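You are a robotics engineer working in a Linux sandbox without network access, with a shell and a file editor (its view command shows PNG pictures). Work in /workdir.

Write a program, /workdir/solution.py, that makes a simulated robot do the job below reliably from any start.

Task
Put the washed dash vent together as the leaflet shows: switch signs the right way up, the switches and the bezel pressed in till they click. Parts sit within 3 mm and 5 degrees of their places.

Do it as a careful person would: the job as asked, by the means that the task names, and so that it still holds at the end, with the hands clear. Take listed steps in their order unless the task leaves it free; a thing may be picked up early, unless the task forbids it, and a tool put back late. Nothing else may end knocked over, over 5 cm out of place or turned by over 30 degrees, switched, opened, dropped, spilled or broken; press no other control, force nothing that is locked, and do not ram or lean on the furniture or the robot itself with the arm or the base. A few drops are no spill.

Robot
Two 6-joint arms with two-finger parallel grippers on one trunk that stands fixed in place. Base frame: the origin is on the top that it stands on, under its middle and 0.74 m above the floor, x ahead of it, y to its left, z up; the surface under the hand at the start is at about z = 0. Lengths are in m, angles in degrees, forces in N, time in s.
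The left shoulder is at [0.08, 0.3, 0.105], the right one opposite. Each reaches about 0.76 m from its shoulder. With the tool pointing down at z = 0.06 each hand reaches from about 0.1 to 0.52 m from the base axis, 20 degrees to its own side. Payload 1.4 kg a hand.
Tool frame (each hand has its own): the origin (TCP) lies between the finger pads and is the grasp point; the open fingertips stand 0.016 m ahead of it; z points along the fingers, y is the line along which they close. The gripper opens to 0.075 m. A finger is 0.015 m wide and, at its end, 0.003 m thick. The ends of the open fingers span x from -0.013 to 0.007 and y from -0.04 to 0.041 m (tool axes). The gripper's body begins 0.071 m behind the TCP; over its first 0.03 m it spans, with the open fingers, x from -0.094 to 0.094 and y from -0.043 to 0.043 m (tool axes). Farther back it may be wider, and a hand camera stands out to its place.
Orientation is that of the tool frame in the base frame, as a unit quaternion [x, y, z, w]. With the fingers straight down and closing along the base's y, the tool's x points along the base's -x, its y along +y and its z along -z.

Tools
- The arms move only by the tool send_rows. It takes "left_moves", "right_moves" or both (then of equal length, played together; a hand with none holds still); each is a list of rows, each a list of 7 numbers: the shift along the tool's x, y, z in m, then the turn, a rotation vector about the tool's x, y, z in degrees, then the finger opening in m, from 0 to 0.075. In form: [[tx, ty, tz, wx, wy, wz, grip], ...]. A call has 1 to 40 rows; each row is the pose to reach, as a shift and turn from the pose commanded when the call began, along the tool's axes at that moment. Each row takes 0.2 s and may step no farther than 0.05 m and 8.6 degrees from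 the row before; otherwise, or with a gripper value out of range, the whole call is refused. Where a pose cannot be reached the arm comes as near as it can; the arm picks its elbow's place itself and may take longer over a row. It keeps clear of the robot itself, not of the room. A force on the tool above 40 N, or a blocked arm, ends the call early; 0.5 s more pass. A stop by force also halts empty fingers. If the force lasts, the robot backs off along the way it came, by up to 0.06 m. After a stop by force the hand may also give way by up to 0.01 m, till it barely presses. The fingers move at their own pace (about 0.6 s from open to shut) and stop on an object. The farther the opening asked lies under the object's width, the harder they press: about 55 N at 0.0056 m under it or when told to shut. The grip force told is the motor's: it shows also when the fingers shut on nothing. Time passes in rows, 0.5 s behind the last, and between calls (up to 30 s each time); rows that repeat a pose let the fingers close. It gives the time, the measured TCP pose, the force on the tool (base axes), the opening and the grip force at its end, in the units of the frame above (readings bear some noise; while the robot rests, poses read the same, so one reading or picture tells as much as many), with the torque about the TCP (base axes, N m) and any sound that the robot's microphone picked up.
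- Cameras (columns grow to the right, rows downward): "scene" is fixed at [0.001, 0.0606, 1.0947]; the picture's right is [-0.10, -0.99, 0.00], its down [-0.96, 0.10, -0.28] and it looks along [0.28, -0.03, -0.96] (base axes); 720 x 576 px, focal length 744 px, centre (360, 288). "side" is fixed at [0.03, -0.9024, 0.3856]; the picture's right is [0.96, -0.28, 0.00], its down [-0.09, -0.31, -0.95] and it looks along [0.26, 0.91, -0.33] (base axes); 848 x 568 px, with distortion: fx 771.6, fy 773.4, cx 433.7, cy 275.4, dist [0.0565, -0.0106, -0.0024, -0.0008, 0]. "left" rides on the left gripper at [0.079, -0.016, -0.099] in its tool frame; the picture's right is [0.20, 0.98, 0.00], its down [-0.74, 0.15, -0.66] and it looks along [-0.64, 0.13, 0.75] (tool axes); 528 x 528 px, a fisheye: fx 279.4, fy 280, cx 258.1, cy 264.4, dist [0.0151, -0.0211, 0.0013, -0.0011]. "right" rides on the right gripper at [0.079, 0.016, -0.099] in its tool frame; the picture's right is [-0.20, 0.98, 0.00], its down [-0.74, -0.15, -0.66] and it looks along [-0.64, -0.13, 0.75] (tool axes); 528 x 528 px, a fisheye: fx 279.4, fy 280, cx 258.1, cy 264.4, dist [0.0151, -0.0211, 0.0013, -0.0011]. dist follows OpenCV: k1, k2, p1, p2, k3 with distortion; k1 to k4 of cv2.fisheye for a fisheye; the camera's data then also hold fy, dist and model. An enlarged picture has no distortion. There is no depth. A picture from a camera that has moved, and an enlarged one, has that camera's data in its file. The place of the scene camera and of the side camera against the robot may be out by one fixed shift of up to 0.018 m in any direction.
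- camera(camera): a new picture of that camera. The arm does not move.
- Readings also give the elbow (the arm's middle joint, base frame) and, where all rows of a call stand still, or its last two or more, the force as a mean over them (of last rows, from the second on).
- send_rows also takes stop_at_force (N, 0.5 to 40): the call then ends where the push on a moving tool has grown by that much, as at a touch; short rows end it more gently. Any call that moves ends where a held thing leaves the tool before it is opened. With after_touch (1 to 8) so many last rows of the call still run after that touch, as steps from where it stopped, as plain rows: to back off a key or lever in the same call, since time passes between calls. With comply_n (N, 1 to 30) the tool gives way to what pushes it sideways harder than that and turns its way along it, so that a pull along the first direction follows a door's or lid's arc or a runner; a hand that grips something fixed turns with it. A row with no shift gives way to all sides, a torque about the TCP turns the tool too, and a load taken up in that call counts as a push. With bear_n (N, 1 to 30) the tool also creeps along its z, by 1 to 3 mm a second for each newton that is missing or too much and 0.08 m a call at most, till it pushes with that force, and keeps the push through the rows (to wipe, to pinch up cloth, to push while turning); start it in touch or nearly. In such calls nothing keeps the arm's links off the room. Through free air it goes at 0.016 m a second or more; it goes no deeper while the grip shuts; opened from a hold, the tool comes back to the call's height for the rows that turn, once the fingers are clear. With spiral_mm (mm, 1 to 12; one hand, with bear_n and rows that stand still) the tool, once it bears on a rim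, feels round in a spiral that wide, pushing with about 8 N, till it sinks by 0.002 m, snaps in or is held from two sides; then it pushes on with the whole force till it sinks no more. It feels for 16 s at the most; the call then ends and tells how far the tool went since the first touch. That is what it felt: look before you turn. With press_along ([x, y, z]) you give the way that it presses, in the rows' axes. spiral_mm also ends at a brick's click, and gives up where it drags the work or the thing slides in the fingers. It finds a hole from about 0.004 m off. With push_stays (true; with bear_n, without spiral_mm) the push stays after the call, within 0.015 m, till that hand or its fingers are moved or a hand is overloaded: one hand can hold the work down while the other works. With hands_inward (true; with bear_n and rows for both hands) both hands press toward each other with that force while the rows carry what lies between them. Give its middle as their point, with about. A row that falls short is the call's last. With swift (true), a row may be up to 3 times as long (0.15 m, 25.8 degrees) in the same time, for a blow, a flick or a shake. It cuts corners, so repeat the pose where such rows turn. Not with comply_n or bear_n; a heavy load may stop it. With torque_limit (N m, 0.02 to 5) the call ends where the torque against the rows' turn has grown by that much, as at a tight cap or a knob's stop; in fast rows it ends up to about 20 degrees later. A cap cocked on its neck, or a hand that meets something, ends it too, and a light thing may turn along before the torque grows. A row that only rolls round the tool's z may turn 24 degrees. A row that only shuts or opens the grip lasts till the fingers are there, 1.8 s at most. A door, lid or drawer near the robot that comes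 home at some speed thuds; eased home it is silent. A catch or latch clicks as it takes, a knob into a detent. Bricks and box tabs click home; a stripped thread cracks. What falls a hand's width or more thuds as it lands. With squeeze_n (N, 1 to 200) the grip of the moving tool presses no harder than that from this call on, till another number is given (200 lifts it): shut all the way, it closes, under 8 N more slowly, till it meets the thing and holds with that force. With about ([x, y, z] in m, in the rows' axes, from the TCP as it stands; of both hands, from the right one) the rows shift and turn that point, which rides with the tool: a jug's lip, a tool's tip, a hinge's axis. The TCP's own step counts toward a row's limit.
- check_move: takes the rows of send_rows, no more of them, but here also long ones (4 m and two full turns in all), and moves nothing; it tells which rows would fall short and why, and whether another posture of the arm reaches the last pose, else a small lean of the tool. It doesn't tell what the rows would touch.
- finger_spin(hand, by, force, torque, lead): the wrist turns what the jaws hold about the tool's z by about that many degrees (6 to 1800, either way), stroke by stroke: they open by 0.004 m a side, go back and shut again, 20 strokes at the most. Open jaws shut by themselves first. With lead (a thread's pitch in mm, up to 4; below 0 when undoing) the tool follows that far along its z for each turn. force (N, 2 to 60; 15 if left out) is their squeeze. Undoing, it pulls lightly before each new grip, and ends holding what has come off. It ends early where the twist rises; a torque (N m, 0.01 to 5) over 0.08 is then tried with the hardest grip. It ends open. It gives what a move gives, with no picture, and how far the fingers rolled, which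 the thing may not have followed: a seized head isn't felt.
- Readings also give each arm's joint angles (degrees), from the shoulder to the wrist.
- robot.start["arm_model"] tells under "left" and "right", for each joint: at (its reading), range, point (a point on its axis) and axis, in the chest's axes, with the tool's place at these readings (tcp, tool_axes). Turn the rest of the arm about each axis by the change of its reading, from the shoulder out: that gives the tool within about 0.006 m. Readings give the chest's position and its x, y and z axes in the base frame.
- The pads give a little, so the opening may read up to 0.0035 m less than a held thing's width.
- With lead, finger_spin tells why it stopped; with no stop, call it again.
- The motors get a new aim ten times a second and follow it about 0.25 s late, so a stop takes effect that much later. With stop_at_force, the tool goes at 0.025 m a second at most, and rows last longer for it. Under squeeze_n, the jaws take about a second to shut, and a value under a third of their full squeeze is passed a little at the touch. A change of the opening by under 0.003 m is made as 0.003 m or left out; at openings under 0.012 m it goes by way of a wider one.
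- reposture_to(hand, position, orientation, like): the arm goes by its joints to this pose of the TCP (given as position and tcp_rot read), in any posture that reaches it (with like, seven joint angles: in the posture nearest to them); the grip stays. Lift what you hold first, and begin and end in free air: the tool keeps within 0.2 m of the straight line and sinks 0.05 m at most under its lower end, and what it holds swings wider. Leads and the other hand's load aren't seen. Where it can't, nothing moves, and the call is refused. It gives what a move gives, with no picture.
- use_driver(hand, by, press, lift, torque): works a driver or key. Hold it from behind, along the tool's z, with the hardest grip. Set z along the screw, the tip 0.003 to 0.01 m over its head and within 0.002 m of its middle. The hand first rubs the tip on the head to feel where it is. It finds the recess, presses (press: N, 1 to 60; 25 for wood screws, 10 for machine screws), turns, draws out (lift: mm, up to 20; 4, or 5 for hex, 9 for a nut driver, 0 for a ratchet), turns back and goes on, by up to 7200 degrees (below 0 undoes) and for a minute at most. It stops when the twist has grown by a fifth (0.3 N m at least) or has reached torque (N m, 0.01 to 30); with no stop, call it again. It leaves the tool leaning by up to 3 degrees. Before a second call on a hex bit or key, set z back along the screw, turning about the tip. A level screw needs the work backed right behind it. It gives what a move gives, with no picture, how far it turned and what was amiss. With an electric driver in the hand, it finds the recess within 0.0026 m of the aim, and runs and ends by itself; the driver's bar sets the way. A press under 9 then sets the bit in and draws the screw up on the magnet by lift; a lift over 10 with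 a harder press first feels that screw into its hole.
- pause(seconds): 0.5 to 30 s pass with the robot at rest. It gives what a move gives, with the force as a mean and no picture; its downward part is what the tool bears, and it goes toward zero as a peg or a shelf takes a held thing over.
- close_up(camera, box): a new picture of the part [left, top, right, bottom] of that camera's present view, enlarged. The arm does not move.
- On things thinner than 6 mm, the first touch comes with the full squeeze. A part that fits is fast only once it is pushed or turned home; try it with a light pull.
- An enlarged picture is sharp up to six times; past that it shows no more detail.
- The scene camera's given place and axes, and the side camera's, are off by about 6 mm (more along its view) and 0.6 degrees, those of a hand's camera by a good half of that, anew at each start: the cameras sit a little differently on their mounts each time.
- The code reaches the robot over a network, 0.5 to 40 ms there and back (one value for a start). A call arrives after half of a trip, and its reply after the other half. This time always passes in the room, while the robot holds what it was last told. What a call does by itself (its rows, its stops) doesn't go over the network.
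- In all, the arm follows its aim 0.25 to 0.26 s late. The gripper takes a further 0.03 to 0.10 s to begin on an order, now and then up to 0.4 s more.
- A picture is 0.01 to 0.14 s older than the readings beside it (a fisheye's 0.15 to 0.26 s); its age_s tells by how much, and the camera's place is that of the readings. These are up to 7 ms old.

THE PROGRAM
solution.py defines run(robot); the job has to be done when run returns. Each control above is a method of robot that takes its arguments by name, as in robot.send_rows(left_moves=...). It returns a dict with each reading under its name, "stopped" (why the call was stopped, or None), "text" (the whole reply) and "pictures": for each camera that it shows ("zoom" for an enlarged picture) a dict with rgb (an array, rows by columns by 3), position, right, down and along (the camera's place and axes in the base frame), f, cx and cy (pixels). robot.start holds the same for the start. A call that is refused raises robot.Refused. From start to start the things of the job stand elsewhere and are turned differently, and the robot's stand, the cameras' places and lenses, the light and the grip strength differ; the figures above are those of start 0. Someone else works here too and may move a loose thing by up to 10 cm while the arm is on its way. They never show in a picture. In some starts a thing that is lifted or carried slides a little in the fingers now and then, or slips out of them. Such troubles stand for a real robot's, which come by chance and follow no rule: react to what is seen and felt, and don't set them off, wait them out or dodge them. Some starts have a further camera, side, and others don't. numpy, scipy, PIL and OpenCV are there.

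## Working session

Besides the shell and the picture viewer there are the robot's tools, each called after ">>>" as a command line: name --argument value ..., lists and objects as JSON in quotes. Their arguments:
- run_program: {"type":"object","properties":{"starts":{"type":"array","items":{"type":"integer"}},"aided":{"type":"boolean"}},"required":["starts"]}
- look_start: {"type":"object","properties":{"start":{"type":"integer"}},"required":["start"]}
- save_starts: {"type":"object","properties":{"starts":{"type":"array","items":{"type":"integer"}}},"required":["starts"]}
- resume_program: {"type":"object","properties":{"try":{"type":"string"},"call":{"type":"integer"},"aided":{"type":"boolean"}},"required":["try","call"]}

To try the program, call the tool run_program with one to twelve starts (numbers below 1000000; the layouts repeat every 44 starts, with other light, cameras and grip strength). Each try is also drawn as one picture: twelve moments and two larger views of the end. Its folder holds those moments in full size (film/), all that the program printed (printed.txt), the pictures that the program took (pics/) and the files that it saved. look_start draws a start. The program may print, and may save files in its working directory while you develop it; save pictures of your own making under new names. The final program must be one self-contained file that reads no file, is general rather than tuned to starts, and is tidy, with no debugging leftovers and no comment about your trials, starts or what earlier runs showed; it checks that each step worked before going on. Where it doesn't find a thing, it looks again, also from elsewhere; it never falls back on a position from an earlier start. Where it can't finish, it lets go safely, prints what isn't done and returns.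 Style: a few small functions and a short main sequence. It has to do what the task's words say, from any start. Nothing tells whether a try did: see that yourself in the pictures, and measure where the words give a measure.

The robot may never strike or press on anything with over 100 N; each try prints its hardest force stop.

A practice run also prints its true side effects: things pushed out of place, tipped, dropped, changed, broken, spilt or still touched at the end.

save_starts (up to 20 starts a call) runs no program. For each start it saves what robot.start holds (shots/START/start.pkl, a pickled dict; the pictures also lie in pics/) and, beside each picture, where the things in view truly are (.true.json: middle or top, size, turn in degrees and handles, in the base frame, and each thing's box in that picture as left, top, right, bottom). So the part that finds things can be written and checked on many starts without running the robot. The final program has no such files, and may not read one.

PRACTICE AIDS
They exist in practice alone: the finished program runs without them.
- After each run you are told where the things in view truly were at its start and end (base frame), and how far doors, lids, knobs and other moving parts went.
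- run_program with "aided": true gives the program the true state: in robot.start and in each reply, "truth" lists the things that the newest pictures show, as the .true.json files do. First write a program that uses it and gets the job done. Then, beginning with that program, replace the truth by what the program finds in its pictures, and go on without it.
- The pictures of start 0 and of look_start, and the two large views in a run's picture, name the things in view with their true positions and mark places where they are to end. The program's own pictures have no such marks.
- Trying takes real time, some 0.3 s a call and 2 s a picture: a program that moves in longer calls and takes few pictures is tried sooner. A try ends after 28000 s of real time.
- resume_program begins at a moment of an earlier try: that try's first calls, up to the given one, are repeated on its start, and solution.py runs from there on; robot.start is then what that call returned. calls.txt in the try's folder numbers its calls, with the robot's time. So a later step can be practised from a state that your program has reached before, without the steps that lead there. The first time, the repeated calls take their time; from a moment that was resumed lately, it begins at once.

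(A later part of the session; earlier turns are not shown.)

```bash
cd /workdir && cat src/h_plan.py
```

```text
# ---------------------------------------------------------------- choosing grips

SLACK = 6       # how far each finger stands off a part before it closes
SET_DOWN, HAND_OVER = 4.0, 4.0      # what those detours cost
TIGHTER = np.array([1.5, 0, 2.5, 0, 0, 0])      # a change of the joints that takes the hand nearer to the robot's body
SQUARE = [(0, 0)]       # how a hand may lean and turn off its grip
SKEWED = list(itertools.product((0, 12, -12, 22, -22), (0, 20, -20)))


def strain(arm, joints):
    """What a posture costs: more near the joints' ends, stretched, folded, across the trunk, or where it has failed."""
    room, swing, elbow = arm.chain.room(joints), joints[..., 0], joints[..., 2]
    excess = np.maximum([2 - room / 9, 2 - elbow / 25, (elbow - 130) / 10, (swing - 65) / 10], 0)
    shunned = sum(3 * np.exp(-(norm(joints - posture, axis=-1) / 30) ** 2) for posture in arm.shunned)
    return np.where(room > 3, (excess ** 2).sum(axis=0) + shunned, np.inf)


def levelled(tools, lean, yaw):
    """The tools, turned about their pinch so that the fingers are side by side but for a skew; and their former tilts."""
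    tilts = np.degrees(np.arcsin(np.clip(tools[:, 2, 1], -1, 1)))
    pinches = tools[:, :3, 3] + PINCH * tools[:, :3, 2]
    axes = rotation((0, 0, yaw)) @ rotation(unit(np.cross((0, 0, 1), tools[:, :3, 1])) * (tilts[:, None] + lean)) @ tools[:, :3, :3]
    return pose(pinches - PINCH * axes[:, :, 2], axes), tilts


def stances(arm, ground, shape, frames, grips, lean=0, yaw=0, ask=False):
    """For parts at these poses, each with its grip: the cost, the tool's pose, and how high above it the way is free.

    With ask, the robot is asked about those postures that come near its body.
    """
    tools, tilts = levelled(frames @ grips["pose"], lean, yaw)
    costs = strain(arm, arm.solve(tools)) + ((tilts + lean) / 12) ** 2 + 2.5 * (1 + tools[:, 2, 2]) + grips["price"]
    costs += np.where(grips["floor"] & bool(lean or yaw), np.inf, (abs(lean) + abs(yaw)) / np.where(grips["width"] > 15, 4, 8))
    lifts = np.zeros(len(tools))
    for width in np.unique(grips["width"]):
        rows = np.flatnonzero(np.isfinite(costs) & (grips["width"] == width))
        for some in np.array_split(rows, len(rows) // 500 + 1):
            tips, body = (place(tools[some], points) for points in hand_points(round(width + 2 * SLACK)))
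            rise, part = np.maximum(-ground.clearance(tips, 2), 0), place(frames[some], shape.corners)
            tools[some, 2, 3] += rise
            costs[some] += np.where((rise < 4.5) & (ground.clearance(body, 4) + rise > 4), rise / 4, np.inf)
            costs[some] += 1.5 * (ground.clearance(tips, 5) + rise < -3)
            costs[some] += 4 * (ground.clearance(body, 8) + rise < 8) + (ground.clearance(body, MARGIN) < MARGIN)
            lowest = np.minimum(tips[..., 2].min(axis=1), part[..., 2].min(axis=1))
            lifts[some] = MARGIN + 4 - np.min([*(ground.clearance(points, MARGIN + 3) for points in (tips, body, part)),
                                               tips[..., 2].min(axis=1) - part[..., 2].max(axis=1), lowest - LOOSE], axis=0)
    lifts = np.minimum(lifts, 125)
    rows = np.flatnonzero(np.isfinite(costs))
    if len(rows):
        joints, above = arm.solve(tools[rows]), arm.solve(pose(np.outer(lifts[rows], (0, 0, 1))) @ tools[rows])
        costs[rows] += np.where(arm_clear(arm, ground, joints) > 0, strain(arm, above) + lifts[rows] / 60, np.inf)
        for row, low, high in zip(rows, joints, above) if ask else ():
            if costs[row] < 60 and (low[0] > 55 or low[2] > 125) and any(arm.meets_body(one + TIGHTER) for one in (low, high)):
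                costs[row] += np.inf if any(arm.meets_body(one) for one in (low, high)) else 8
    return costs, tools, lifts


def efforts(arms, ground, shape, frames, grips, skews=SQUARE):
    """What it costs to take up or put down a part: by arm, pose of the part, and grip."""
    axes = frames[:, None, 2, :3, None] * grips["pose"][None, :, :3, :3]
    stations, ways = np.nonzero((axes[..., 2].sum(axis=-1) < -0.5) & (abs(axes[..., 1].sum(axis=-1)) < 0.5))
    costs = np.full((2, len(frames), len(grips)), np.inf)
    for number, arm in enumerate(arms if len(ways) else ()):
        costs[number, stations, ways] = np.min([stances(arm, ground, shape, frames[stations], grips[ways], *skew, skews is SKEWED)[0]
                                                for skew in skews], axis=0)
    return costs


def free_spots(arms, ground, size):
    """A few places where the table is bare, within good reach of both arms or of one."""
    grid = np.array([(x, y, 0.0) for x in range(-200, 200, 15) for y in range(-540, 541, 15)])
    grid = grid[(ground.clearance(grid[:, None], size) >= 0) & (place(inv(arms[0].base), grid)[:, 0] > 90)]
    off = [abs(norm(grid - place(arm.stand(), arm.chain.points[0] * (1, 1, 0)), axis=1) - 300) for arm in arms]
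    spots = []
    for costs in (np.maximum(*off), np.maximum(*off), *(one + 0.1 * two for one, two in (off, off[::-1]))):
        spots += [spot for spot in grid[np.argsort(costs)] if all(norm(spot - other) > 70 for other in spots)][:1]
    return spots


def table_poses(arms, ground, kind, rests):
    """Poses in which a part can be put down, lying in one of these ways."""
    return np.array([shift(*spot) @ turn(z=yaw) @ rest for spot in free_spots(arms, ground, int(kind.radius) + 18)
                     for yaw in range(0, 360, 20) for rest in rests]).reshape(-1, 4, 4)


@functools.cache
def swept_hand(width):
    """The solids that a hand sweeps as it comes up to a part and closes on it."""
    wide = width + 2 * SLACK
    swept = [np.vstack(pair) for pair in zip(fingers(width), fingers(wide))] + hand_body(wide)
    return [Block(np.vstack([corners, corners - (0, 0, 60)])) for corners in swept]


def hands_fit(one, two):
    """Whether two hands can hold a part at once by these grips."""
    for first, second in ((one, two), (two, one)):
        tips, body = (place(inv(first["pose"]) @ second["pose"], points) for points in hand_points(round(second["width"] + 2 * SLACK)))
        for number, block in enumerate(swept_hand(first["width"])):
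            if block.depth(tips).max() > (-4 if number < 4 else -10) or block.depth(body).max() > -10:
                return False
    return True


def air_efforts(arms, ground, grips):
    """Poses of a part in the air between the arms, and what they cost by arm, pose and grip."""
    middle = place(arms[0].stand(), (290, 0, 190))
    frames = pose(middle, Rotation.random(400, random_state=1).as_matrix())
    costs = np.full((2, len(frames), len(grips)), np.inf)
    for number, arm in enumerate(arms):
        tools = frames[:, None] @ grips["pose"]
        rows = (tools[..., 1, 2] * arm.sign < -0.25) & (tools[..., 2, 2] < 0.2) & (tools[..., 0, 2] > -0.3)
        joints = arm.solve(tools[rows])
        clear = (arm_clear(arm, ground, joints) > 0) & (ground.clearance(place(tools[rows], np.vstack(hand_body(40))), 50) > 30)
        behind = strain(arm, arm.solve(tools[rows] @ shift(z=-90)))
        costs[number][rows] = np.where(clear, strain(arm, joints) + behind + np.maximum(tools[rows][:, 2, 2] + 0.5, 0), np.inf)
    return frames, costs + grips["price"]


class Step:
    """Which arm is to hold a part by which grip, and what comes next: "seat", "table" or "hand" at a pose."""

    def __init__(self, arm, grip, action, frame, next_grip=None):
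        self.arm, self.grip, self.action, self.frame, self.next_grip = arm, grip, action, frame, next_grip


def plan(arms, ground, part, grips, starts, goals):
    """The first step of the cheapest way to one of the goal poses; starts is the cost of each arm's first grip."""
    direct = efforts(arms, ground, part.shape, goals, grips) + np.where(grips["seats"], 0, np.inf)
    ahead = direct.min(axis=1)
    if (starts + ahead).min() < starts.min() + ahead.min() + SET_DOWN:
        side, way = np.unravel_index((starts + ahead).argmin(), starts.shape)
        return Step(arms[side], grips[way], "seat", goals[direct[side, :, way].argmin()])
    spots = table_poses(arms, ground, part.kind, part.kind.steady)
    table, (places, air) = efforts(arms, ground, part.shape, spots, grips), air_efforts(arms, ground, grips)
    meet = np.array([(air[0, :, way, None] + air[1]).min(axis=0) for way in range(len(grips))])
    meet[np.isfinite(meet) & ~fitting_pairs(part.kind, grips, np.isfinite(meet))] = np.inf
    for _ in range(4):
        by_table = table + (table + ahead[:, None]).min(axis=(0, 2))[:, None] + SET_DOWN
        by_hand = np.array([meet + ahead[1], meet.T + ahead[0]]) + HAND_OVER
        options = np.array([direct.min(axis=1), by_table.min(axis=1, initial=np.inf), by_hand.min(axis=2)])
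        ahead = options.min(axis=0)
    action, side, way = np.unravel_index((options + starts).argmin(), options.shape)
    note("plan", part.kind.name, "cost %.1f" % (options + starts).min(), "first %.1f" % starts[side, way])
    if np.isinf(options[action, side, way] + starts[side, way]):
        raise Setback(f"no grip gets the {part.kind.name} to its place")
    if action == 0:
        return Step(arms[side], grips[way], "seat", goals[direct[side, :, way].argmin()])
    if action == 1:
        return Step(arms[side], grips[way], "table", spots[by_table[side, :, way].argmin()])
    taken = by_hand[side, way].argmin()
    return Step(arms[side], grips[way], "hand", places[(air[side, :, way] + air[1 - side, :, taken]).argmin()], grips[taken])


def fitting_pairs(kind, grips, wanted):
    """For the wanted pairs of grips, whether two hands can use them at once."""
    fits = np.zeros(wanted.shape, bool)
    for one, two in zip(*np.nonzero(np.triu(wanted | wanted.T))):
        if (one, two) not in kind.fitting or two >= len(kind.grips):
            kind.fitting[one, two] = hands_fit(grips[one], grips[two])
        fits[one, two] = fits[two, one] = kind.fitting[one, two]
    return fits
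```

```bash
cd /workdir && cat src/g_ground.py src/j_bench.py
```

```text
# ---------------------------------------------------------------- keeping clear

MARGIN = 14     # a hand on its way stays this far from everything
LOOSE = 32      # no loose part stands higher than this
PARKED = np.array([-140, 10, 80, 80, 90, 0.0])


class Ground:
    """The height of what stands on the table, in cells of 1 mm."""

    LOW, SIZE = np.array([-450, -900]), np.array([1000, 1800])

    def __init__(self, items):
        self.heights, self.widened = np.zeros(self.SIZE[::-1], np.int16), {}
        solids = [(solid, frame, place(frame, solid.corners)) for shape, frame in items for solid in shape.solids]
        for solid, frame, corners in sorted(solids, key=lambda item: item[2][:, 2].max()):
            rings = [self.cell(place(frame, ring)) for ring in solid.rings] or [cv2.convexHull(self.cell(corners))]
            cv2.fillPoly(self.heights, rings, int(round(corners[:, 2].max())))

    def cell(self, points):
        return np.clip(np.round(points[..., :2] - self.LOW), 0, self.SIZE - 1).astype(np.int32)

    def clearance(self, points, beside):
        """How far each set of points is above all that is within that many mm beside it."""
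        if beside not in self.widened:
            disc = cv2.getStructuringElement(cv2.MORPH_ELLIPSE if beside < 15 else cv2.MORPH_RECT, (2 * beside + 1,) * 2)
            self.widened[beside] = cv2.dilate(self.heights, disc)
        column, row = np.moveaxis(self.cell(points), -1, 0)
        return (points[..., 2] - self.widened[beside][row, column]).min(axis=-1)


def arm_clear(arm, ground, joints):
    """How far the forearm and the wrist keep off the ground."""
    return ground.clearance(arm.balls(joints)[..., 4:9, :], 50) - 50


def apart(balls, other_balls):
    """How far two arms are from each other."""
    return (norm(balls[..., :, None, :] - other_balls[..., None, :, :], axis=-1) - BALLS - BALLS[:, None]).min(axis=(-1, -2))


def bulk(arm):
    """Points of the hand and of what it holds, in the tool's frame."""
    carried = [place(inv(arm.hold["pose"]), arm.load.shape.points[::4])] if arm.load else []
    return np.vstack(hand_points(round(max(arm.opening, arm.grip))) + carried)


def route(arm, other, ground, goal):
    """The shortest free way to a posture, by way of raised postures at either end."""
    points, other_balls = bulk(arm), other.balls(other.joints)

    def margins(joints):
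        hand = place(arm.tool_at(joints), points)
        return np.array([arm.chain.room(joints), ground.clearance(hand, MARGIN) - MARGIN, ground.clearance(hand, 2) - MARGIN,
                         hand[..., 2].min(axis=-1) - LOOSE - MARGIN, arm_clear(arm, ground, joints),
                         apart(arm.balls(joints), other_balls)]).T

    def free(start, end):
        along = margins(np.linspace(start, end, int(np.abs(end - start).max() / 1.5) + 2))
        return (along > np.minimum(along[[0, -1]].min(axis=0), 0) - 1.5).all()

    def raised(joints):
        lifted = arm.solve(pose([(0, 0, z) for z in (25, 50, 90, 140)]) @ arm.tool_at(joints))
        leaned = joints + np.outer((6, 12, 20, 30), (0, -1, 0, 0, 0, 0))
        folded = np.array([(joints[0] - swing, -15, 85, pitch, 90, joints[5]) for swing in (0, 30) for pitch in (40, 70)])
        near, folded = (stops[margins(stops).min(axis=1) > 0] for stops in (np.vstack([lifted, leaned]), folded))
        stops = [[stop] for stop in (*near, *folded) if free(joints, stop)]
        return [[]] + stops + [way + [stop] for way in stops[:3] for stop in folded if free(way[0], stop)]

    if free(arm.joints, goal):
        return [goal]
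    ways = [([arm.joints] + first, last[::-1] + [goal]) for first, last in itertools.product(raised(arm.joints), raised(goal))]
    for first, last in sorted(ways, key=lambda way: norm(np.diff(way[0] + way[1], axis=0), axis=1).sum()):
        if free(first[-1], last[0]):
            return [stop for stop in first[1:] + last for _ in range(2)][:-1]
    raise Setback(f"the {arm.side} arm finds no free way")

# ---------------------------------------------------------------- the bench

LOOKOUTS = [(-90, 90), (110, 90), (0, 380), (250, 300), (-170, 200), (0, 0)]     # where each hand looks, on its own side


def viewpoints(slant, distances=(200, 240, 280), rolls=(0,)):
    """Poses of a tool whose camera looks at the origin, from that many degrees off the upright."""
    return [turn(y=180 - slant) @ shift(z=-distance) @ turn(z=roll) @ turn(y=aside) @ shift(-79, 0, 99)
            for distance in distances for roll in rolls for aside in (22, 10, 0)]


STEEP, SHALLOW, FROM_AFAR = viewpoints(30), viewpoints(45), viewpoints(55, (280, 340, 400), range(0, 360, 45))
BROADSIDE = yaws((45, 135, 70, 90, 110, 250, 270, 290, 225, 315))


class Bench:
    """The robot, and what it knows of the things on the table."""

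    def __init__(self, robot):
        self.scene, self.arms = SceneCamera(robot), [Arm(robot, side) for side in ("left", "right")]
        self.base, self.leaflet = self.scene.base(), self.scene.leaflet()
        self.fixed = [(SURROUNDS, np.eye(4)), (TRUNK, self.base), (LEAFLET_STAND, self.leaflet)]
        self.parts, self.missed, self.stale, self.dropped = [], [], True, False
        self.watcher = None     # the arm whose camera looks at a vane in the other hand
        self.latest = self.arms[0], PARKED      # the arm that was last sent somewhere, and its posture there
        for arm in self.arms:
            arm.base = self.base

    def other(self, arm):
        return self.arms[arm is self.arms[0]]

    def holder(self, part):
        return next((arm for arm in self.arms if arm.load is part), None)

    def lying(self, without=None):
        """The parts that no hand holds."""
        return [part for part in self.parts if part is not without and not self.holder(part)]

    def loose(self, kind):
        return [part for part in self.parts if part.kind is kind and not part.seated]

    def forget(self, part):
        self.parts.remove(part)
        self.missed.append(part)
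        self.stale = True

    def ground(self, without=None):
        return Ground(self.fixed + [(part.shape, part.frame) for part in self.lying(without)])

    def go(self, arm, joints):
        if arm.chain.room(joints) < 1:
            raise Setback(f"the {arm.side} arm can't reach there")
        arm.travel(route(arm, self.other(arm), self.ground(), joints))

    def park(self, arm):
        if np.abs(arm.joints - PARKED).max() > 5:
            self.go(arm, PARKED)

    def visit(self, arm, tool):
        """Takes a hand to a pose, with an empty other arm out of its way, and finds where it truly is."""
        if not self.other(arm).load:
            self.park(self.other(arm))
        self.latest = arm, arm.solve(tool)
        self.go(*self.latest)
        if arm.mounted < 0.7 and not arm.load:
            arm.find_mount()
        self.locate(arm)

    def approach(self, arms, tools, opening, depth=0):
        """Takes an empty hand to the easiest of these poses that is clear, and from which it could go that deep."""
        ground, costs = self.ground(), []
        free = ground.clearance(place(tools, np.vstack(hand_points(opening))), 40) > 30
        for arm in arms:
            joints, other = arm.solve(tools), self.other(arm)
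            clear = (arm_clear(arm, ground, joints) > 0) & (not other.load or apart(arm.balls(joints), other.balls(other.joints)) > 30)
            cost = strain(arm, joints) + strain(arm, arm.solve(shift(z=-depth) @ tools)) + 5 * tools[:, 2, 2] + tools[:, 2, 3] / 100
            costs.append(np.where(free & clear, cost + norm(joints - arm.joints, axis=1) / 80, np.inf))
        if np.isinf(np.min(costs)):
            raise Setback("no hand gets there")
        side, way = np.unravel_index(np.argmin(costs), np.shape(costs))
        arms[side].grip = opening
        self.visit(arms[side], tools[way])
        return arms[side], tools[way]

    def overlook(self, arms, frame, sides=EVERY_WAY, views=STEEP + SHALLOW):
        """Takes a hand to where its camera has a good view of a place, from one of these sides; gives its arm."""
        return self.approach(arms, (frame @ sides[:, None] @ views).reshape(-1, 4, 4), 40)[0]

    def hiding(self, arm, without=None):
        """The things that may hide something from a hand's camera, with their poses in its frame."""
        near = [part for part in self.lying(without) if norm(part.frame[:2, 3] - arm.tool()[:2, 3]) < 160 or part.on_housing()]
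        held = [(arm.load.shape, inv(arm.hold["pose"] @ arm.mount))] if arm.load not in (None, without) else []
        other = self.other(arm)
        return [(part.shape, inv(arm.eye()) @ part.frame) for part in near] + held + [
            (hand_shape(round(other.opening)), inv(arm.eye()) @ other.tool())]

    def locate(self, arm):
        """Corrects an arm's errors from where its camera sees the housing and the racks."""
        picture, expected, hiding = arm.look(), inv(arm.eye()), self.hiding(arm)
        doubt = 4 * arm.doubt_at(np.eye(4)) + spread(1, 1, 1, 0.05, 0.05, 0.05)
        fit = search_edges(picture, FIXTURES, [expected], 12, doubt, hiding, 2, 2)
        if fit.support < 0.72 and len(picture.edges_of(FIXTURES, expected, hiding)[0]) > 300:
            wider = search_widely(picture, FIXTURES, expected, arm.eye_slopes() @ FIRST_DOUBT @ arm.eye_slopes().T, hiding)
            note("  locate wider %.2f %.2f" % (fit.support, wider.support))
            if wider.support > max(fit.support + 0.1, 0.7):
                fit, arm.doubt = wider, arm.doubt + FIRST_DOUBT / 4
            elif fit.support < 0.58:
                raise Setback(f"the {arm.side} camera doesn't make out the housing and the racks")
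        before = arm.tool()
        if fit.support > 0.62 and fit.least > 0.4 and fit.count > 60:
            arm.learn(fit)
        note("  locate", arm.side, "%.2f %.2f" % (fit.support, fit.least), fit.count, gap(before, arm.tool()))

    def register(self, arm, picture):
        """Corrects an arm's errors from a close picture of the housing."""
        doubt = 4 * arm.doubt_at(np.eye(4)) + spread(0.5, 0.5, 0.5, 0.05, 0.05, 0.05)
        fit = fit_edges(picture, HOUSING, inv(arm.eye()), doubt, self.hiding(arm), (12, 6, 3, 2))
        before = arm.tool()
        if fit.support > 0.6 and fit.count > 40:
            arm.learn(fit)
        note("  register %.2f" % fit.support, fit.count, gap(before, arm.tool()))

    def trust(self, camera, part):
        """Lowers a find's score where it can't lie, where none was found before, or where a close look should show it better."""
        sunk = Ground(self.fixed).clearance(place(part.frame, part.shape.points)[:, None], 0) < -14
        if sunk.mean() > 0.2 or (camera is not self.scene and part.score < 0.5):
            part.score = 0
        elif camera is self.scene:
            part.score *= 0.6 ** sum(other.kind is part.kind and norm(other.middle() - part.middle()) < 10 for other in self.missed)
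        return part

    def search(self, camera):
        """Looks through a camera for the parts that are still missing; after a drop, also on top of the housing."""
        bodies = [box(100, 294, (0, TOP)), box(50, 336, (0, 27)), place(self.leaflet @ LEANING, LEAFLET.corners)]
        bodies += [place(self.base, solid.corners) for solid in TRUNK.solids[1:]]
        bodies += [middle + box(*[1.4 * size] * 3) for arm in self.arms if arm is not camera
                   for middle, size in zip(arm.balls(arm.joints), BALLS)]
        seated = [place(part.frame, solid.corners) for part in self.parts if part.seated for solid in part.shape.solids]
        overview = Overview(camera)
        for region, hiding in [(~ON_TOP, bodies), (ON_TOP, seated)][:1 + self.dropped]:
            overview.keep_to(region, hiding)
            for kind, count in KINDS.items():
                if missing := count - sum(part.kind is kind for part in self.parts):
                    self.parts += overview.find(kind, missing, self.lying(), functools.partial(self.trust, camera))
        note("survey", [(part.kind.name[:4], *part.frame[:3, 3].round().astype(int).tolist(), round(float(part.score), 2)) for part in self.lying() if not part.seated])

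    def survey(self, kind):
        """Finds the loose parts anew. If none of this kind shows, the hands go and look."""
        for arm in self.arms:
            self.park(arm)
        self.parts, self.stale = [part for part in self.parts if part.seated], False
        self.search(self.scene)
        for (x, y), arm in itertools.product(LOOKOUTS, self.arms):
            if self.loose(kind):
                return
            with contextlib.suppress(Setback):
                self.search(self.overlook([arm], shift(x, arm.sign * y, 40)))
        raise Setback(f"no {kind.name} is to be seen")
```

```bash
cd /workdir && cat src/l_skills.py
```

```text
# ---------------------------------------------------------------- taking and putting

def stance(bench, arm, part, frame, grip, skews=SQUARE):
    """The tool's pose for a part at a pose, how high above that the way is free, and the skew that it takes."""
    ground = bench.ground(part)
    options = [(*stances(arm, ground, part.shape, frame[None], np.array([grip]), *skew, skews is SKEWED), skew) for skew in skews]
    costs, tools, lifts, skew = min(options, key=lambda option: option[0][0])
    if np.isinf(costs[0]):
        raise Setback(f"the {arm.side} hand has no room at the {part.kind.name}")
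    return tools[0], lifts[0], skew


def holds(arm, grip):
    return max(grip["width"] - 4, 1.2) < arm.opening < grip["width"] + 2.5


def close_on(arm, part, grip):
    """Shuts the fingers on a part. It comes into line between them or jams askew, in which case it can't be seated so."""
    arm.set_grip(0)
    note("  closed %.1f of %.1f" % (arm.opening, grip["width"]))
    if not holds(arm, grip):
        arm.set_grip(grip["width"] + 2 * SLACK)
        part.sighted = False
        raise Setback(f"the {arm.side} hand missed the {part.kind.name}")
    pinch = grip["pose"] @ shift(z=PINCH)
    off = gap(pinch, inv(part.frame) @ arm.tool() @ shift(z=PINCH))
    askew = norm(off[[3, 5]]) > 7 and arm.opening > grip["width"] - 0.45
    arm.load, arm.hold, arm.play = part, grip.copy(), 1.5
    arm.hold["pose"] = pinch @ twist(off * (1, 0, 1, askew, 1, askew)) @ shift(z=-PINCH)
    arm.hold["seats"] &= not askew
    askew and note("  askew", off)


def let_go(arm, frame, slack=SLACK):
    """Opens the fingers on a part that is to come to rest at a pose."""
    arm.load.frame, arm.load = frame, None
    arm.set_grip(arm.hold["width"] + 2 * slack)


def rise(arm, height):
    start = arm.tool()
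    arm.glide(shift(z=min(height, 18)) @ start)
    if height > 20:
        arm.glide(shift(z=height) @ start, 20)


def back_off(arm):
    arm.glide(arm.tool() @ shift(z=-20))
    arm.glide(arm.tool() @ shift(z=-70), 15)


def pick(bench, arm, part, grip):
    arm.grip = grip["width"] + 2 * SLACK
    tool, lift, skew = stance(bench, arm, part, part.frame, grip, SKEWED)
    note("pick", part.kind.name, arm.side, part.frame[:3, 3], "width", grip["width"], "tool z", tool[:3, 2] * 10, skew)
    bench.visit(arm, shift(z=lift) @ tool)
    sight(bench, arm, part, 12)
    tool, lift, _ = stance(bench, arm, part, part.frame, grip, [skew])
    above = part.corners()[:, 2].max() + 8 - place(tool, (0, 0, 16))[2]
    arm.reach(shift(z=min(above, lift)) @ tool, 12)
    sight(bench, arm, part, 4)
    tool, lift, _ = stance(bench, arm, part, part.frame, grip, [skew])
    arm.reach(tool)
    if norm(gap(tool, arm.tool())[:3]) > 6:
        raise Setback(f"the {arm.side} hand doesn't get to the {part.kind.name}")
    if grip["floor"] and (floor := bench.ground(part).clearance(place(arm.tool(), hand_points(round(arm.opening))[0]), 1)) < 11:
        arm.glide(shift(z=-floor - 3.5) @ arm.tool())
    close_on(arm, part, grip)
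    rise(arm, lift)
    check_hold(arm)


def bring(bench, arm, frame):
    """Takes the held part to where it is free above a pose, and tells how high that is."""
    lift = stance(bench, arm, arm.load, frame, arm.hold)[1]
    bench.visit(arm, shift(z=lift) @ frame @ arm.hold["pose"])
    return lift


def put_down(bench, arm, frame):
    note("put down", arm.load.kind.name, frame[:3, 3])
    lift = bring(bench, arm, frame)
    check_hold(arm)
    tool = stance(bench, arm, arm.load, frame, arm.hold)[0]
    arm.reach(shift(z=12) @ tool, 12)
    arm.glide(shift(z=-2.5) @ tool, 4)
    let_go(arm, frame)
    rise(arm, lift)


def set_aside(bench, arm):
    """Puts the held part on the table in whichever way is easiest; if need be from just above it, or as it hangs."""
    part, ground = arm.load, bench.ground()
    hanging = resting(part.shape, turn(y=180) @ pose(axes=arm.hold["pose"][:3, :3].T))
    for rests, height in itertools.product(((part.kind.rests[:, None] @ EITHER_WAY).reshape(-1, 4, 4), [hanging]), (0, 5, 15)):
        frames = table_poses(bench.arms, ground, part.kind, rests)
        costs = efforts(bench.arms, ground, part.shape, shift(z=height) @ frames, np.array([arm.hold]))[bench.arms.index(arm), :, 0]
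        if np.isfinite(costs).any():
            break
    put_down(bench, arm, shift(z=height) @ frames[costs.argmin()])
    part.frame, part.sighted = frames[costs.argmin()], False


def hand_over(bench, giver, frame, grip):
    note("hand over", giver.load.kind.name, "from", giver.side)
    part, taker = giver.load, bench.other(giver)
    bench.visit(giver, frame @ giver.hold["pose"])
    check_hold(giver)
    part.frame, taker.grip = giver.tool() @ inv(giver.hold["pose"]), grip["width"] + 2 * SLACK
    bench.go(taker, taker.solve(part.frame @ grip["pose"] @ shift(z=-90)))
    bench.locate(taker)
    for off, behind in ((16, 25), (4, 0)):
        sight(bench, taker, part, off)
        taker.reach(part.frame @ grip["pose"] @ shift(z=-behind), 10 if behind else 6)
    close_on(taker, part, grip)
    let_go(giver, part.frame)
    back_off(giver)
    bench.park(giver)
    check_hold(taker)


# ---------------------------------------------------------------- seating

def hover(bench, arm, goal, height):
    """Holds a part still at that height over a pose, and looks how it is placed."""
    arm.reach(shift(z=height) @ goal @ arm.hold["pose"], 12)
    arm.settle(shift(z=height) @ goal @ arm.hold["pose"])
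    aim_at(bench, arm, goal)


def lower(bench, arm, goal, beyond):
    """Lowers a part to a pose, aiming that far beyond it, and tells how far off it has come to rest."""
    arm.glide(shift(z=-beyond) @ goal @ arm.hold["pose"], 3.5)
    return aim_at(bench, arm, goal)


def drop_in(bench, arm, seat, mouth):
    """Sets a vane's tabs on their slots, lets it go and nudges it to both sides, so that it drops."""
    for along in (0, 0, 1.5, -1.5, 3, -3):
        hover(bench, arm, mouth @ shift(x=along), 20)
        off = lower(bench, arm, mouth @ shift(x=along), 2)
        if 2 < off[2] < 7:
            off = lower(bench, arm, mouth @ shift(x=along), 5)
        if off[2] < 2 and abs(off[0]) < 1.3 and abs(off[1]) < 3.5 and norm(off[3:]) < 6:
            break
    else:
        raise Setback(f"the {arm.load.kind.name} doesn't go in")
    let_go(arm, seat, 3)
    start = shift(z=-3) @ arm.tool()
    for side in (1, -1, 0):
        arm.glide(start @ shift(y=side * 7), 2)
    arm.set_grip(arm.hold["width"] + 2 * SLACK)


def feel_in(bench, arm, seat, mouth):
    """Sets a part on the mouth of its place, feels round till it sinks in, and lets it go in its seat."""
    for _ in range(3):
        hover(bench, arm, mouth, 8)
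        height = lower(bench, arm, mouth, 7)[2]
        if height > -3:
            if not arm.send([arm.aim] * 3, bear_n=6, spiral_mm=3, press_along=(-arm.tool()[2, :3]).tolist()):
                arm.send([arm.solve(shift(z=-15) @ arm.tool())], stop_at_force=1)
            height = aim_at(bench, arm, mouth)[2]
        if height < -1.5 and lower(bench, arm, seat, 2)[2] < max(5, arm.load.kind.travel / 2):
            return let_go(arm, seat, 4)
    raise Setback(f"the {arm.load.kind.name} doesn't go in")


def fit_in(bench, arm, seat, twin):
    """Puts the held part in its seat; twin is the pose at the seat's mouth in which its grip was planned."""
    kind, mouth = arm.load.kind, shift(z=arm.load.kind.travel) @ seat
    arm.hold["pose"] = inv(mouth) @ twin @ arm.hold["pose"]
    note("seat", kind.name, arm.side, mouth[:3, 3], "tool z", (mouth @ arm.hold["pose"])[:3, 2] * 10)
    for one in bench.arms:
        one.clicked = False
    bring(bench, arm, mouth)
    bench.watcher = None
    if kind.name.endswith("vane"):
        with contextlib.suppress(Setback):
            bench.watcher = bench.overlook([bench.other(arm)], mouth, BROADSIDE, FROM_AFAR)
        note("  watcher", bench.watcher and (bench.watcher.eye()[:3, 3], bench.watcher.joints))
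    aim_at(bench, arm, mouth)
    (drop_in if kind.name.endswith("vane") else feel_in)(bench, arm, seat, mouth)
    rise(arm, 35)


def press(arm):
    """Presses straight down, harder and harder, till it clicks or the force is high; then eases off."""
    start = arm.aim
    for aim in arm.chain.solve(pose(np.outer(np.arange(8, 121, 8), (0, 0, -1))) @ arm.chain.forward(start)):
        if arm.chain.room(aim) < 0.5 or arm.send([aim] * 3) or arm.clicked or arm.force[2] > 37:
            break
        note("   press", arm.force, place(arm.tool(), (0, 0, 16)))
    note("  pressed", arm.clicked, arm.force, place(arm.tool(), (0, 0, 16)))
    arm.send(arm.spaced([arm.aim, start, start], 20))


def come_down(bench, spot, opening, depth):
    """Brings the fingertips of a hand that could go that much deeper to 5 mm over a place; gives the arm and its pose there."""
    tools = np.array([shift(z=45) @ spot @ way @ turn(y=180 + tilt) @ shift(z=-16) for way in EITHER_WAY for tilt in (0, 12, -12)])
    arm, tool = bench.approach(bench.arms, tools, opening, 45 + depth)
    arm.reach(shift(z=-30) @ tool, 12)
    bench.register(arm, arm.look(spot[:3, 3] + box(110, 110, 0)))
    arm.reach(shift(z=-40) @ tool)
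    return arm, shift(z=-45) @ tool


def straighten(bench, seat):
    """Squeezes the knob of a slider that leans in its slots."""
    arm, tool = come_down(bench, shift(z=0.5) @ seat, 22, 0)
    arm.settle(tool)
    note("  straighten", gap(tool, arm.tool()))
    for opening in (0, 22):
        arm.set_grip(opening)
    rise(arm, 30)


def press_home(bench, kind, seat):
    """Presses a part with the fingertips until it clicks; a next try is made in another posture."""
    arm, tool = come_down(bench, seat, kind.push, 90)
    arm.glide(tool)
    press(arm)
    rise(arm, 30)
    arm.shunned.append(bench.latest[1])
```

```bash
cd /workdir && cat src/m_main.py src/k_seeing.py
```

```text
# ---------------------------------------------------------------- the job

SLIDERS = [(SLIDER, shift(0, y, 72.5) @ ACROSS) for y in (67, -67)]     # they tip easily, so they are looked at again
JOB = [*((SHORT, shift(0, y, 42.8)) for y in (86, 48, -48, -86)),
       *SLIDERS,
       *((LONG, shift(x, y, 72.5) @ ACROSS) for y in (67, -67) for x in (23, -23)),
       *((THUMBWHEEL, shift(0, y, 62)) for y in (131, -131)),
       (HAZARD_SWITCH, shift(27, 0, 81)), (DEMISTER_SWITCH, shift(0, 0, 81)), (LOCK_SWITCH, shift(-27, 0, 81)),
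       *SLIDERS, (FRONT, shift(z=75.5)), *SLIDERS]


def calibrate(bench, arm):
    """Finds a hand's camera on its hand, and the arm's errors over the housing."""
    for x, y in ((0, 160), (-20, 0)):
        bench.overlook([arm], shift(x, arm.sign * y, TOP + 20))


def next_step(bench, part, seat):
    ground, grips = bench.ground(part), part.kind.grips
    if holder := bench.holder(part):
        grips = np.append(grips, holder.hold)
        starts = np.full((2, len(grips)), np.inf)
        starts[bench.arms.index(holder), -1] = 0
    else:
        starts = efforts(bench.arms, ground, part.shape, part.frame[None], grips, SKEWED)[:, 0]
    return plan(bench.arms, ground, part, grips, starts, shift(z=part.kind.travel) @ seat @ part.kind.twins)


def advance(bench, part, seat):
    """Takes a part one step nearer to its seat."""
    if not (part.sighted or part.on_housing() or bench.holder(part)):
        arm = bench.overlook(bench.arms, shift(*part.middle()))
        sight(bench, arm, part, 12)
        if any(norm(part.middle() - place(one.stand(), one.chain.points[0])) < 170 for one in bench.arms):
            bench.park(arm)
    step = next_step(bench, part, seat)
    if step.arm.load is not part:
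        pick(bench, step.arm, part, step.grip)
    elif step.action == "table":
        put_down(bench, step.arm, step.frame)
    elif step.action == "hand":
        hand_over(bench, step.arm, step.frame, step.next_grip)
    else:
        fit_in(bench, step.arm, seat, step.frame)


def choose(bench, kind, seat):
    """The part to go on with: one that is in this seat or under way, else the least tried of its kind."""
    for part in bench.parts:
        if part.kind is kind and (part.is_near(seat, 1, 1) if part.seated else bench.holder(part) or part.on_housing()):
            return part
    for part in bench.loose(kind):
        if part.tries >= 4:
            bench.forget(part)
    if bench.stale or not bench.loose(kind):
        bench.survey(kind)
    return min(bench.loose(kind), key=lambda part: (part.tries, -part.score))


def install(bench, kind, seat):
    """Sees to it that a part of this kind sits upright in this seat and, if it is one that clicks, has clicked."""
    part = choose(bench, kind, seat)
    part.seated, part.tries = False, part.tries + 1
    if part.tries % 4 == 0 and bench.holder(part):
        set_aside(bench, bench.holder(part))
    for _ in range(8):
        if bench.holder(part) or not part.on_housing() or not inspect(bench, part, seat):
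            advance(bench, part, seat)
        elif kind is SLIDER and not part.is_near(seat, 3.5, 3):
            straighten(bench, seat)
        elif kind.push is not None and not any(arm.clicked for arm in bench.arms):
            press_home(bench, kind, seat)
        else:
            part.frame, part.seated = seat, True
            return
    raise Setback(f"the {kind.name} doesn't get to its place")


def withdraw(bench, arm):
    """Takes a hand clear of what it was at, and finds out whether it still holds its part."""
    arm.send([arm.aim])
    if (part := arm.load) and not holds(arm, arm.hold):
        let_go(arm, arm.tool() @ inv(arm.hold["pose"]))
        bench.dropped = True
        if not part.on_housing() or part.middle()[2] > TOP + 40:
            bench.forget(part)
    if not arm.load and bench.other(arm).load and norm((arm.tool() - bench.other(arm).tool())[:3, 3]) < 100:
        back_off(arm)
    if (room := bench.ground().clearance(place(arm.tool(), bulk(arm)), MARGIN)) < MARGIN:
        rise(arm, min(MARGIN + 10 - room, 60))
    if arm.joints[2] > 120 and not arm.load:
        bench.park(arm)


def persist(bench, action, *arguments, tries=4):
    """Does something, and after each setback again in another posture; tells whether it got done."""
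    for arm in bench.arms:
        arm.shunned.clear()
    for _ in range(tries):
        try:
            action(bench, *arguments)
            return True
        except Exception as trouble:
            note("SETBACK", repr(trouble), [(one.name, one.lineno) for one in traceback.extract_tb(trouble.__traceback__)[-4:]])
            print("setback:", trouble)
        arm, posture = bench.latest
        arm.shunned.append(posture)
        for arm in bench.arms:
                withdraw(bench, arm)
    return False


def run(robot):
    bench, steps = Bench(robot), list(JOB)
    for arm in bench.arms:
        persist(bench, calibrate, arm)
    while steps and persist(bench, install, *steps[0], tries=16):
        steps.pop(0)
    for arm in bench.arms:
        if arm.load:
            persist(bench, set_aside, arm)
        persist(bench, Bench.park, arm)
    missing = [kind.name for kind, count in KINDS.items() if sum(part.kind is kind and part.seated for part in bench.parts) < count]
    print("not done: " + ", ".join(missing) if missing else "the vent is put together")

# ---------------------------------------------------------------- looking closely

class Glance:
    """An enlarged picture of a hand's camera, in which a part is sought up to that many mm from where it was."""

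    def __init__(self, bench, arm, part, margin):
        self.picture, self.kind = arm.look(around(part.corners(), margin + 5)), part.kind
        if part.on_housing():
            bench.register(arm, self.picture)
        self.back, self.seated = inv(arm.eye()), [other for other in bench.parts if other.seated]
        self.hiding = bench.hiding(arm, part) + [(HOUSING if part.on_housing() else FIXTURES, self.back)]
        self.scale = self.picture.focal[0] / norm(place(self.back, part.middle()))

    def seek(self, guesses, reach, doubt, tries=4):
        """The best fit within reach mm of the guessed poses, with its pose in the work frame."""
        fit = search_edges(self.picture, self.kind.shape, self.back @ guesses, reach * self.scale, doubt, self.hiding,
                           tries=tries, possible=self.possible)
        fit = right_way_round(self.picture, self.kind, fit, self.hiding)
        fit.frame = inv(self.back) @ fit.frame
        return fit

    def possible(self, fit):
        """Whether the part would be clear of the housing and of the other parts there."""
        part = Part(self.kind, inv(self.back) @ fit.frame)
        return not (HOUSING.solids[0].pierced(place(part.frame, part.shape.points)) or any(part.holds(other.middle()) for other in self.seated))


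def right_way_round(picture, kind, fit, hiding=()):
    """A fit, or a turn of it that has the same outline and suits the sign better."""
    fits = [fit_edges(picture, kind.shape, fit.frame @ guise, spread(*[1] * 6), hiding, (4, 2)) for guise in kind.guises]
    len(fits) > 1 and note("  guises %.2f |" % fit.score, " ".join("%.2f" % one.score for one in fits))
    return best(fits) if best(fits).score > max(fits[0].score, fit.score, 0.5) + 0.05 else fit


def sight(bench, arm, part, off):
    """Finds a part again with a hand's camera. It may lie that many mm from where it was seen."""
    part.frame = shift(z=max(0, -part.corners()[:, 2].min())) @ part.frame
    glance, axes = Glance(bench, arm, part, off), pose(axes=part.frame[:3, :3])
    holder = bench.holder(part)
    raised, play = holder or part.on_housing(), 0.7 if part.at_home() else off
    doubt = told_in(axes, spread(play, play, *((off, 5, 5) if raised else (0.6, 2.5, 2.5)), play)) + 4 * arm.doubt_at(part.frame)
    fit = glance.seek(part.frame @ inv(axes) @ yaws(np.array((0, -0.6, 0.6)) * play) @ axes, off, doubt)
    if off > 5 and not raised and (fit.support < 0.65 or fit.score < 0.7 and not part.at_home() or not part.sighted):
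        anyhow = glance.seek(lying_at(part.kind, part.middle()), part.kind.leeway - 4, spread(5, 5, 5, 8, 8, 8), tries=14)
        note("  sight any %.2f %.2f" % (anyhow.support, anyhow.least), "first %.2f %.2f" % (fit.support, fit.least))
        fit = anyhow if anyhow.score > fit.score + (0.12 if part.sighted else 0.02) else fit
    note("  sight", part.kind.name, "%.2f %.2f" % (fit.support, fit.least), fit.count, np.r_[(fit.frame - part.frame)[:3, 3], gap(part.frame, fit.frame)[3:]], vs(part, fit.frame))
    snap("sight", glance.picture, [(part.shape, glance.back @ fit.frame)], glance.hiding, back=glance.back, guess=part.frame, off=off, kind=part.kind.name)
    if fit.score < 0.35 or fit.least < 0.25 and not part.sighted:
        if not raised:
            bench.forget(part)
        raise Setback(f"the {part.kind.name} is not where it was")
    turned = part.sighted and not part.is_near(fit.frame, np.inf, 25)
    part.move(fit.frame)
    part.sighted = True
    if turned:
        if holder:
            holder.hold["pose"], holder.play = inv(part.frame) @ holder.tool(), 3
        raise Setback(f"the {part.kind.name} doesn't lie as it did")


def check_hold(arm, picture=None, hiding=(), widely=True):
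    """Finds how a part lies in the fingers: as it did, unless it has plainly slid."""
    kind, back, play = arm.load.kind, inv(arm.mount), arm.play
    in_tool, pinched = inv(arm.hold["pose"]), shift(z=-PINCH) @ inv(arm.hold["pose"])
    picture = picture or arm.look(around(place(arm.tool() @ in_tool, kind.shape.corners), 12))
    scale = picture.focal[0] / norm((back @ in_tool)[:3, 3])
    doubt = told_in(pinched, spread(play, 0.4, play, 1.2, 1.7 * play, 0.8))
    fit = search_edges(picture, kind.shape, [back @ in_tool], play * scale, doubt, hiding, 3 if play > 1 else 1, 2)
    if fit.score < 0.7 and widely:
        guesses = [back @ shift(z=PINCH) @ turn(y=slid) @ turn(x=lean) @ pinched for slid in range(-42, 43, 6) for lean in (0, 11, -11)]
        slid = search_edges(picture, kind.shape, guesses, 18 * scale, told_in(pinched, spread(6, 0.7, 6, 4, 5, 1.5)), hiding, tries=10)
        note("  hold wider %.2f %.2f" % (slid.support, slid.least), slid.count, "first %.2f %.2f" % (fit.support, fit.least))
        fit = slid if slid.score > max(fit.score + 0.15, 0.62) and slid.support > fit.support + 0.08 else fit
    fit = right_way_round(picture, kind, fit, hiding)
    found = kind.twin(arm.mount @ fit.frame, in_tool)
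    note("  hold %.2f %.2f" % (fit.support, fit.least), fit.count, gap(np.eye(4), shift(z=-PINCH) @ found @ inv(pinched)), "op %.1f" % arm.opening, vs(arm.load, arm.eye() @ fit.frame))
    snap("hold", picture, [(kind.shape, fit.frame)], hiding, mount=arm.mount, taken=inv(in_tool), eye=arm.eye(), kind=kind.name)
    if fit.score > 0.45:
        arm.hold["pose"], arm.play = inv(found), 0.4 if fit.score > 0.65 else play
        if norm(gap(in_tool, found)[3:]) > 25:
            raise Setback(f"the {kind.name} doesn't lie in the fingers as it should")


def check_across(bench, arm):
    """Has the watcher find how a vane has slid and tipped in the fingers, whose own camera sees it only edge-on."""
    part, pinch, pinched = arm.load, arm.tool() @ shift(z=PINCH), shift(z=-PINCH) @ inv(arm.hold["pose"])
    part.frame = pinch @ pinched
    glance = Glance(bench, bench.watcher, part, 30)
    guesses = np.array([pinch @ turn(y=slid) @ pinched for slid in range(-24, 25, 4)])
    fit = glance.seek(guesses, 8, told_in(pinched, spread(4, 0.6, 4, 1.5, 4, 0.8)), tries=6)
    slid = gap(pinch, fit.frame @ inv(pinched)) * (1, 0, 1, 0, 1, 0)
    note("  across %.2f %.2f" % (fit.support, fit.least), fit.count, gap(pinch, fit.frame @ inv(pinched)), vs(part, fit.frame))
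    snap("across", glance.picture, [(part.shape, glance.back @ fit.frame)], glance.hiding, back=glance.back, pinch=pinch, pinched=pinched, kind=part.kind.name)
    if fit.score > 0.55:
        arm.hold["pose"] = inv(shift(z=PINCH) @ twist(slid) @ pinched)


def aim_at(bench, arm, goal):
    """Looks at the held part and the housing together; tells how far the part is from a pose."""
    corners = place(np.array([goal, arm.tool() @ inv(arm.hold["pose"])]), arm.load.shape.corners).reshape(-1, 3)
    picture = arm.look(around(np.vstack([corners, goal[:3, 3] + box(70, 70, 0)]), 8))
    bench.register(arm, picture)
    check_hold(arm, picture, [(HOUSING, inv(arm.eye()))], widely=not bench.watcher)
    if bench.watcher:
        check_across(bench, arm)
    note("  aim off", gap(goal, arm.tool() @ inv(arm.hold["pose"])))
    return gap(goal, arm.tool() @ inv(arm.hold["pose"]))


def caught_at(kind, seat):
    """Poses in which a part may be caught on its way into its seat."""
    return np.array([shift(z=up) @ seat @ turn(x=roll) @ turn(y=pitch) for up in np.arange(2, kind.travel + 12, 8)
                     for roll in (0, 12, -12, 28, -28) for pitch in (0, 6, -6, 14, -14, 24, -24)])


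def inspect(bench, part, seat):
    """Looks at a part on the housing, from several sides if need be, and tells whether it is in its seat."""
    for needed in (0.7, 0.6, 0.6, 0.5):
        arm = bench.overlook(bench.arms, pose(part.frame[:3, 3], seat[:3, :3]), BROADSIDE[2:-2], STEEP)
        glance = Glance(bench, arm, part, 25)
        fit = glance.seek(seat[None], 0.5, spread(0.7, 0.5, 0.7, 3, 1, 0.7) + arm.doubt_at(seat), tries=1)
        note("  inspect", part.kind.name, "seat %.2f %.2f" % (fit.support, fit.least), fit.count, gap(seat, fit.frame), vs(part, seat))
        snap("inspect", glance.picture, [(part.shape, glance.back @ fit.frame)], glance.hiding, back=glance.back, seat=seat, kind=part.kind.name)
        if fit.support < 0.6:
            astray = best(glance.seek(guesses, 15, spread(4, 4, 4, 10, 6, 6), tries=25)
                          for guesses in (caught_at(part.kind, seat), lying_at(part.kind, part.middle())))
            note("  astray %.2f %.2f" % (astray.support, astray.least), astray.count, gap(seat, astray.frame), vs(part, astray.frame))
            snap("astray", glance.picture, [(part.shape, glance.back @ astray.frame)], glance.hiding)
            fit = astray if astray.score > max(fit.support + 0.1, needed) else fit
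        if fit.support > 0.52:
            part.move(fit.frame)
            return part.is_near(seat, 3.5, 10)
        arm.shunned.append(arm.joints)
    bench.forget(part)
    bench.dropped = True
    raise Setback(f"the {part.kind.name} is not to be seen on the housing")
```

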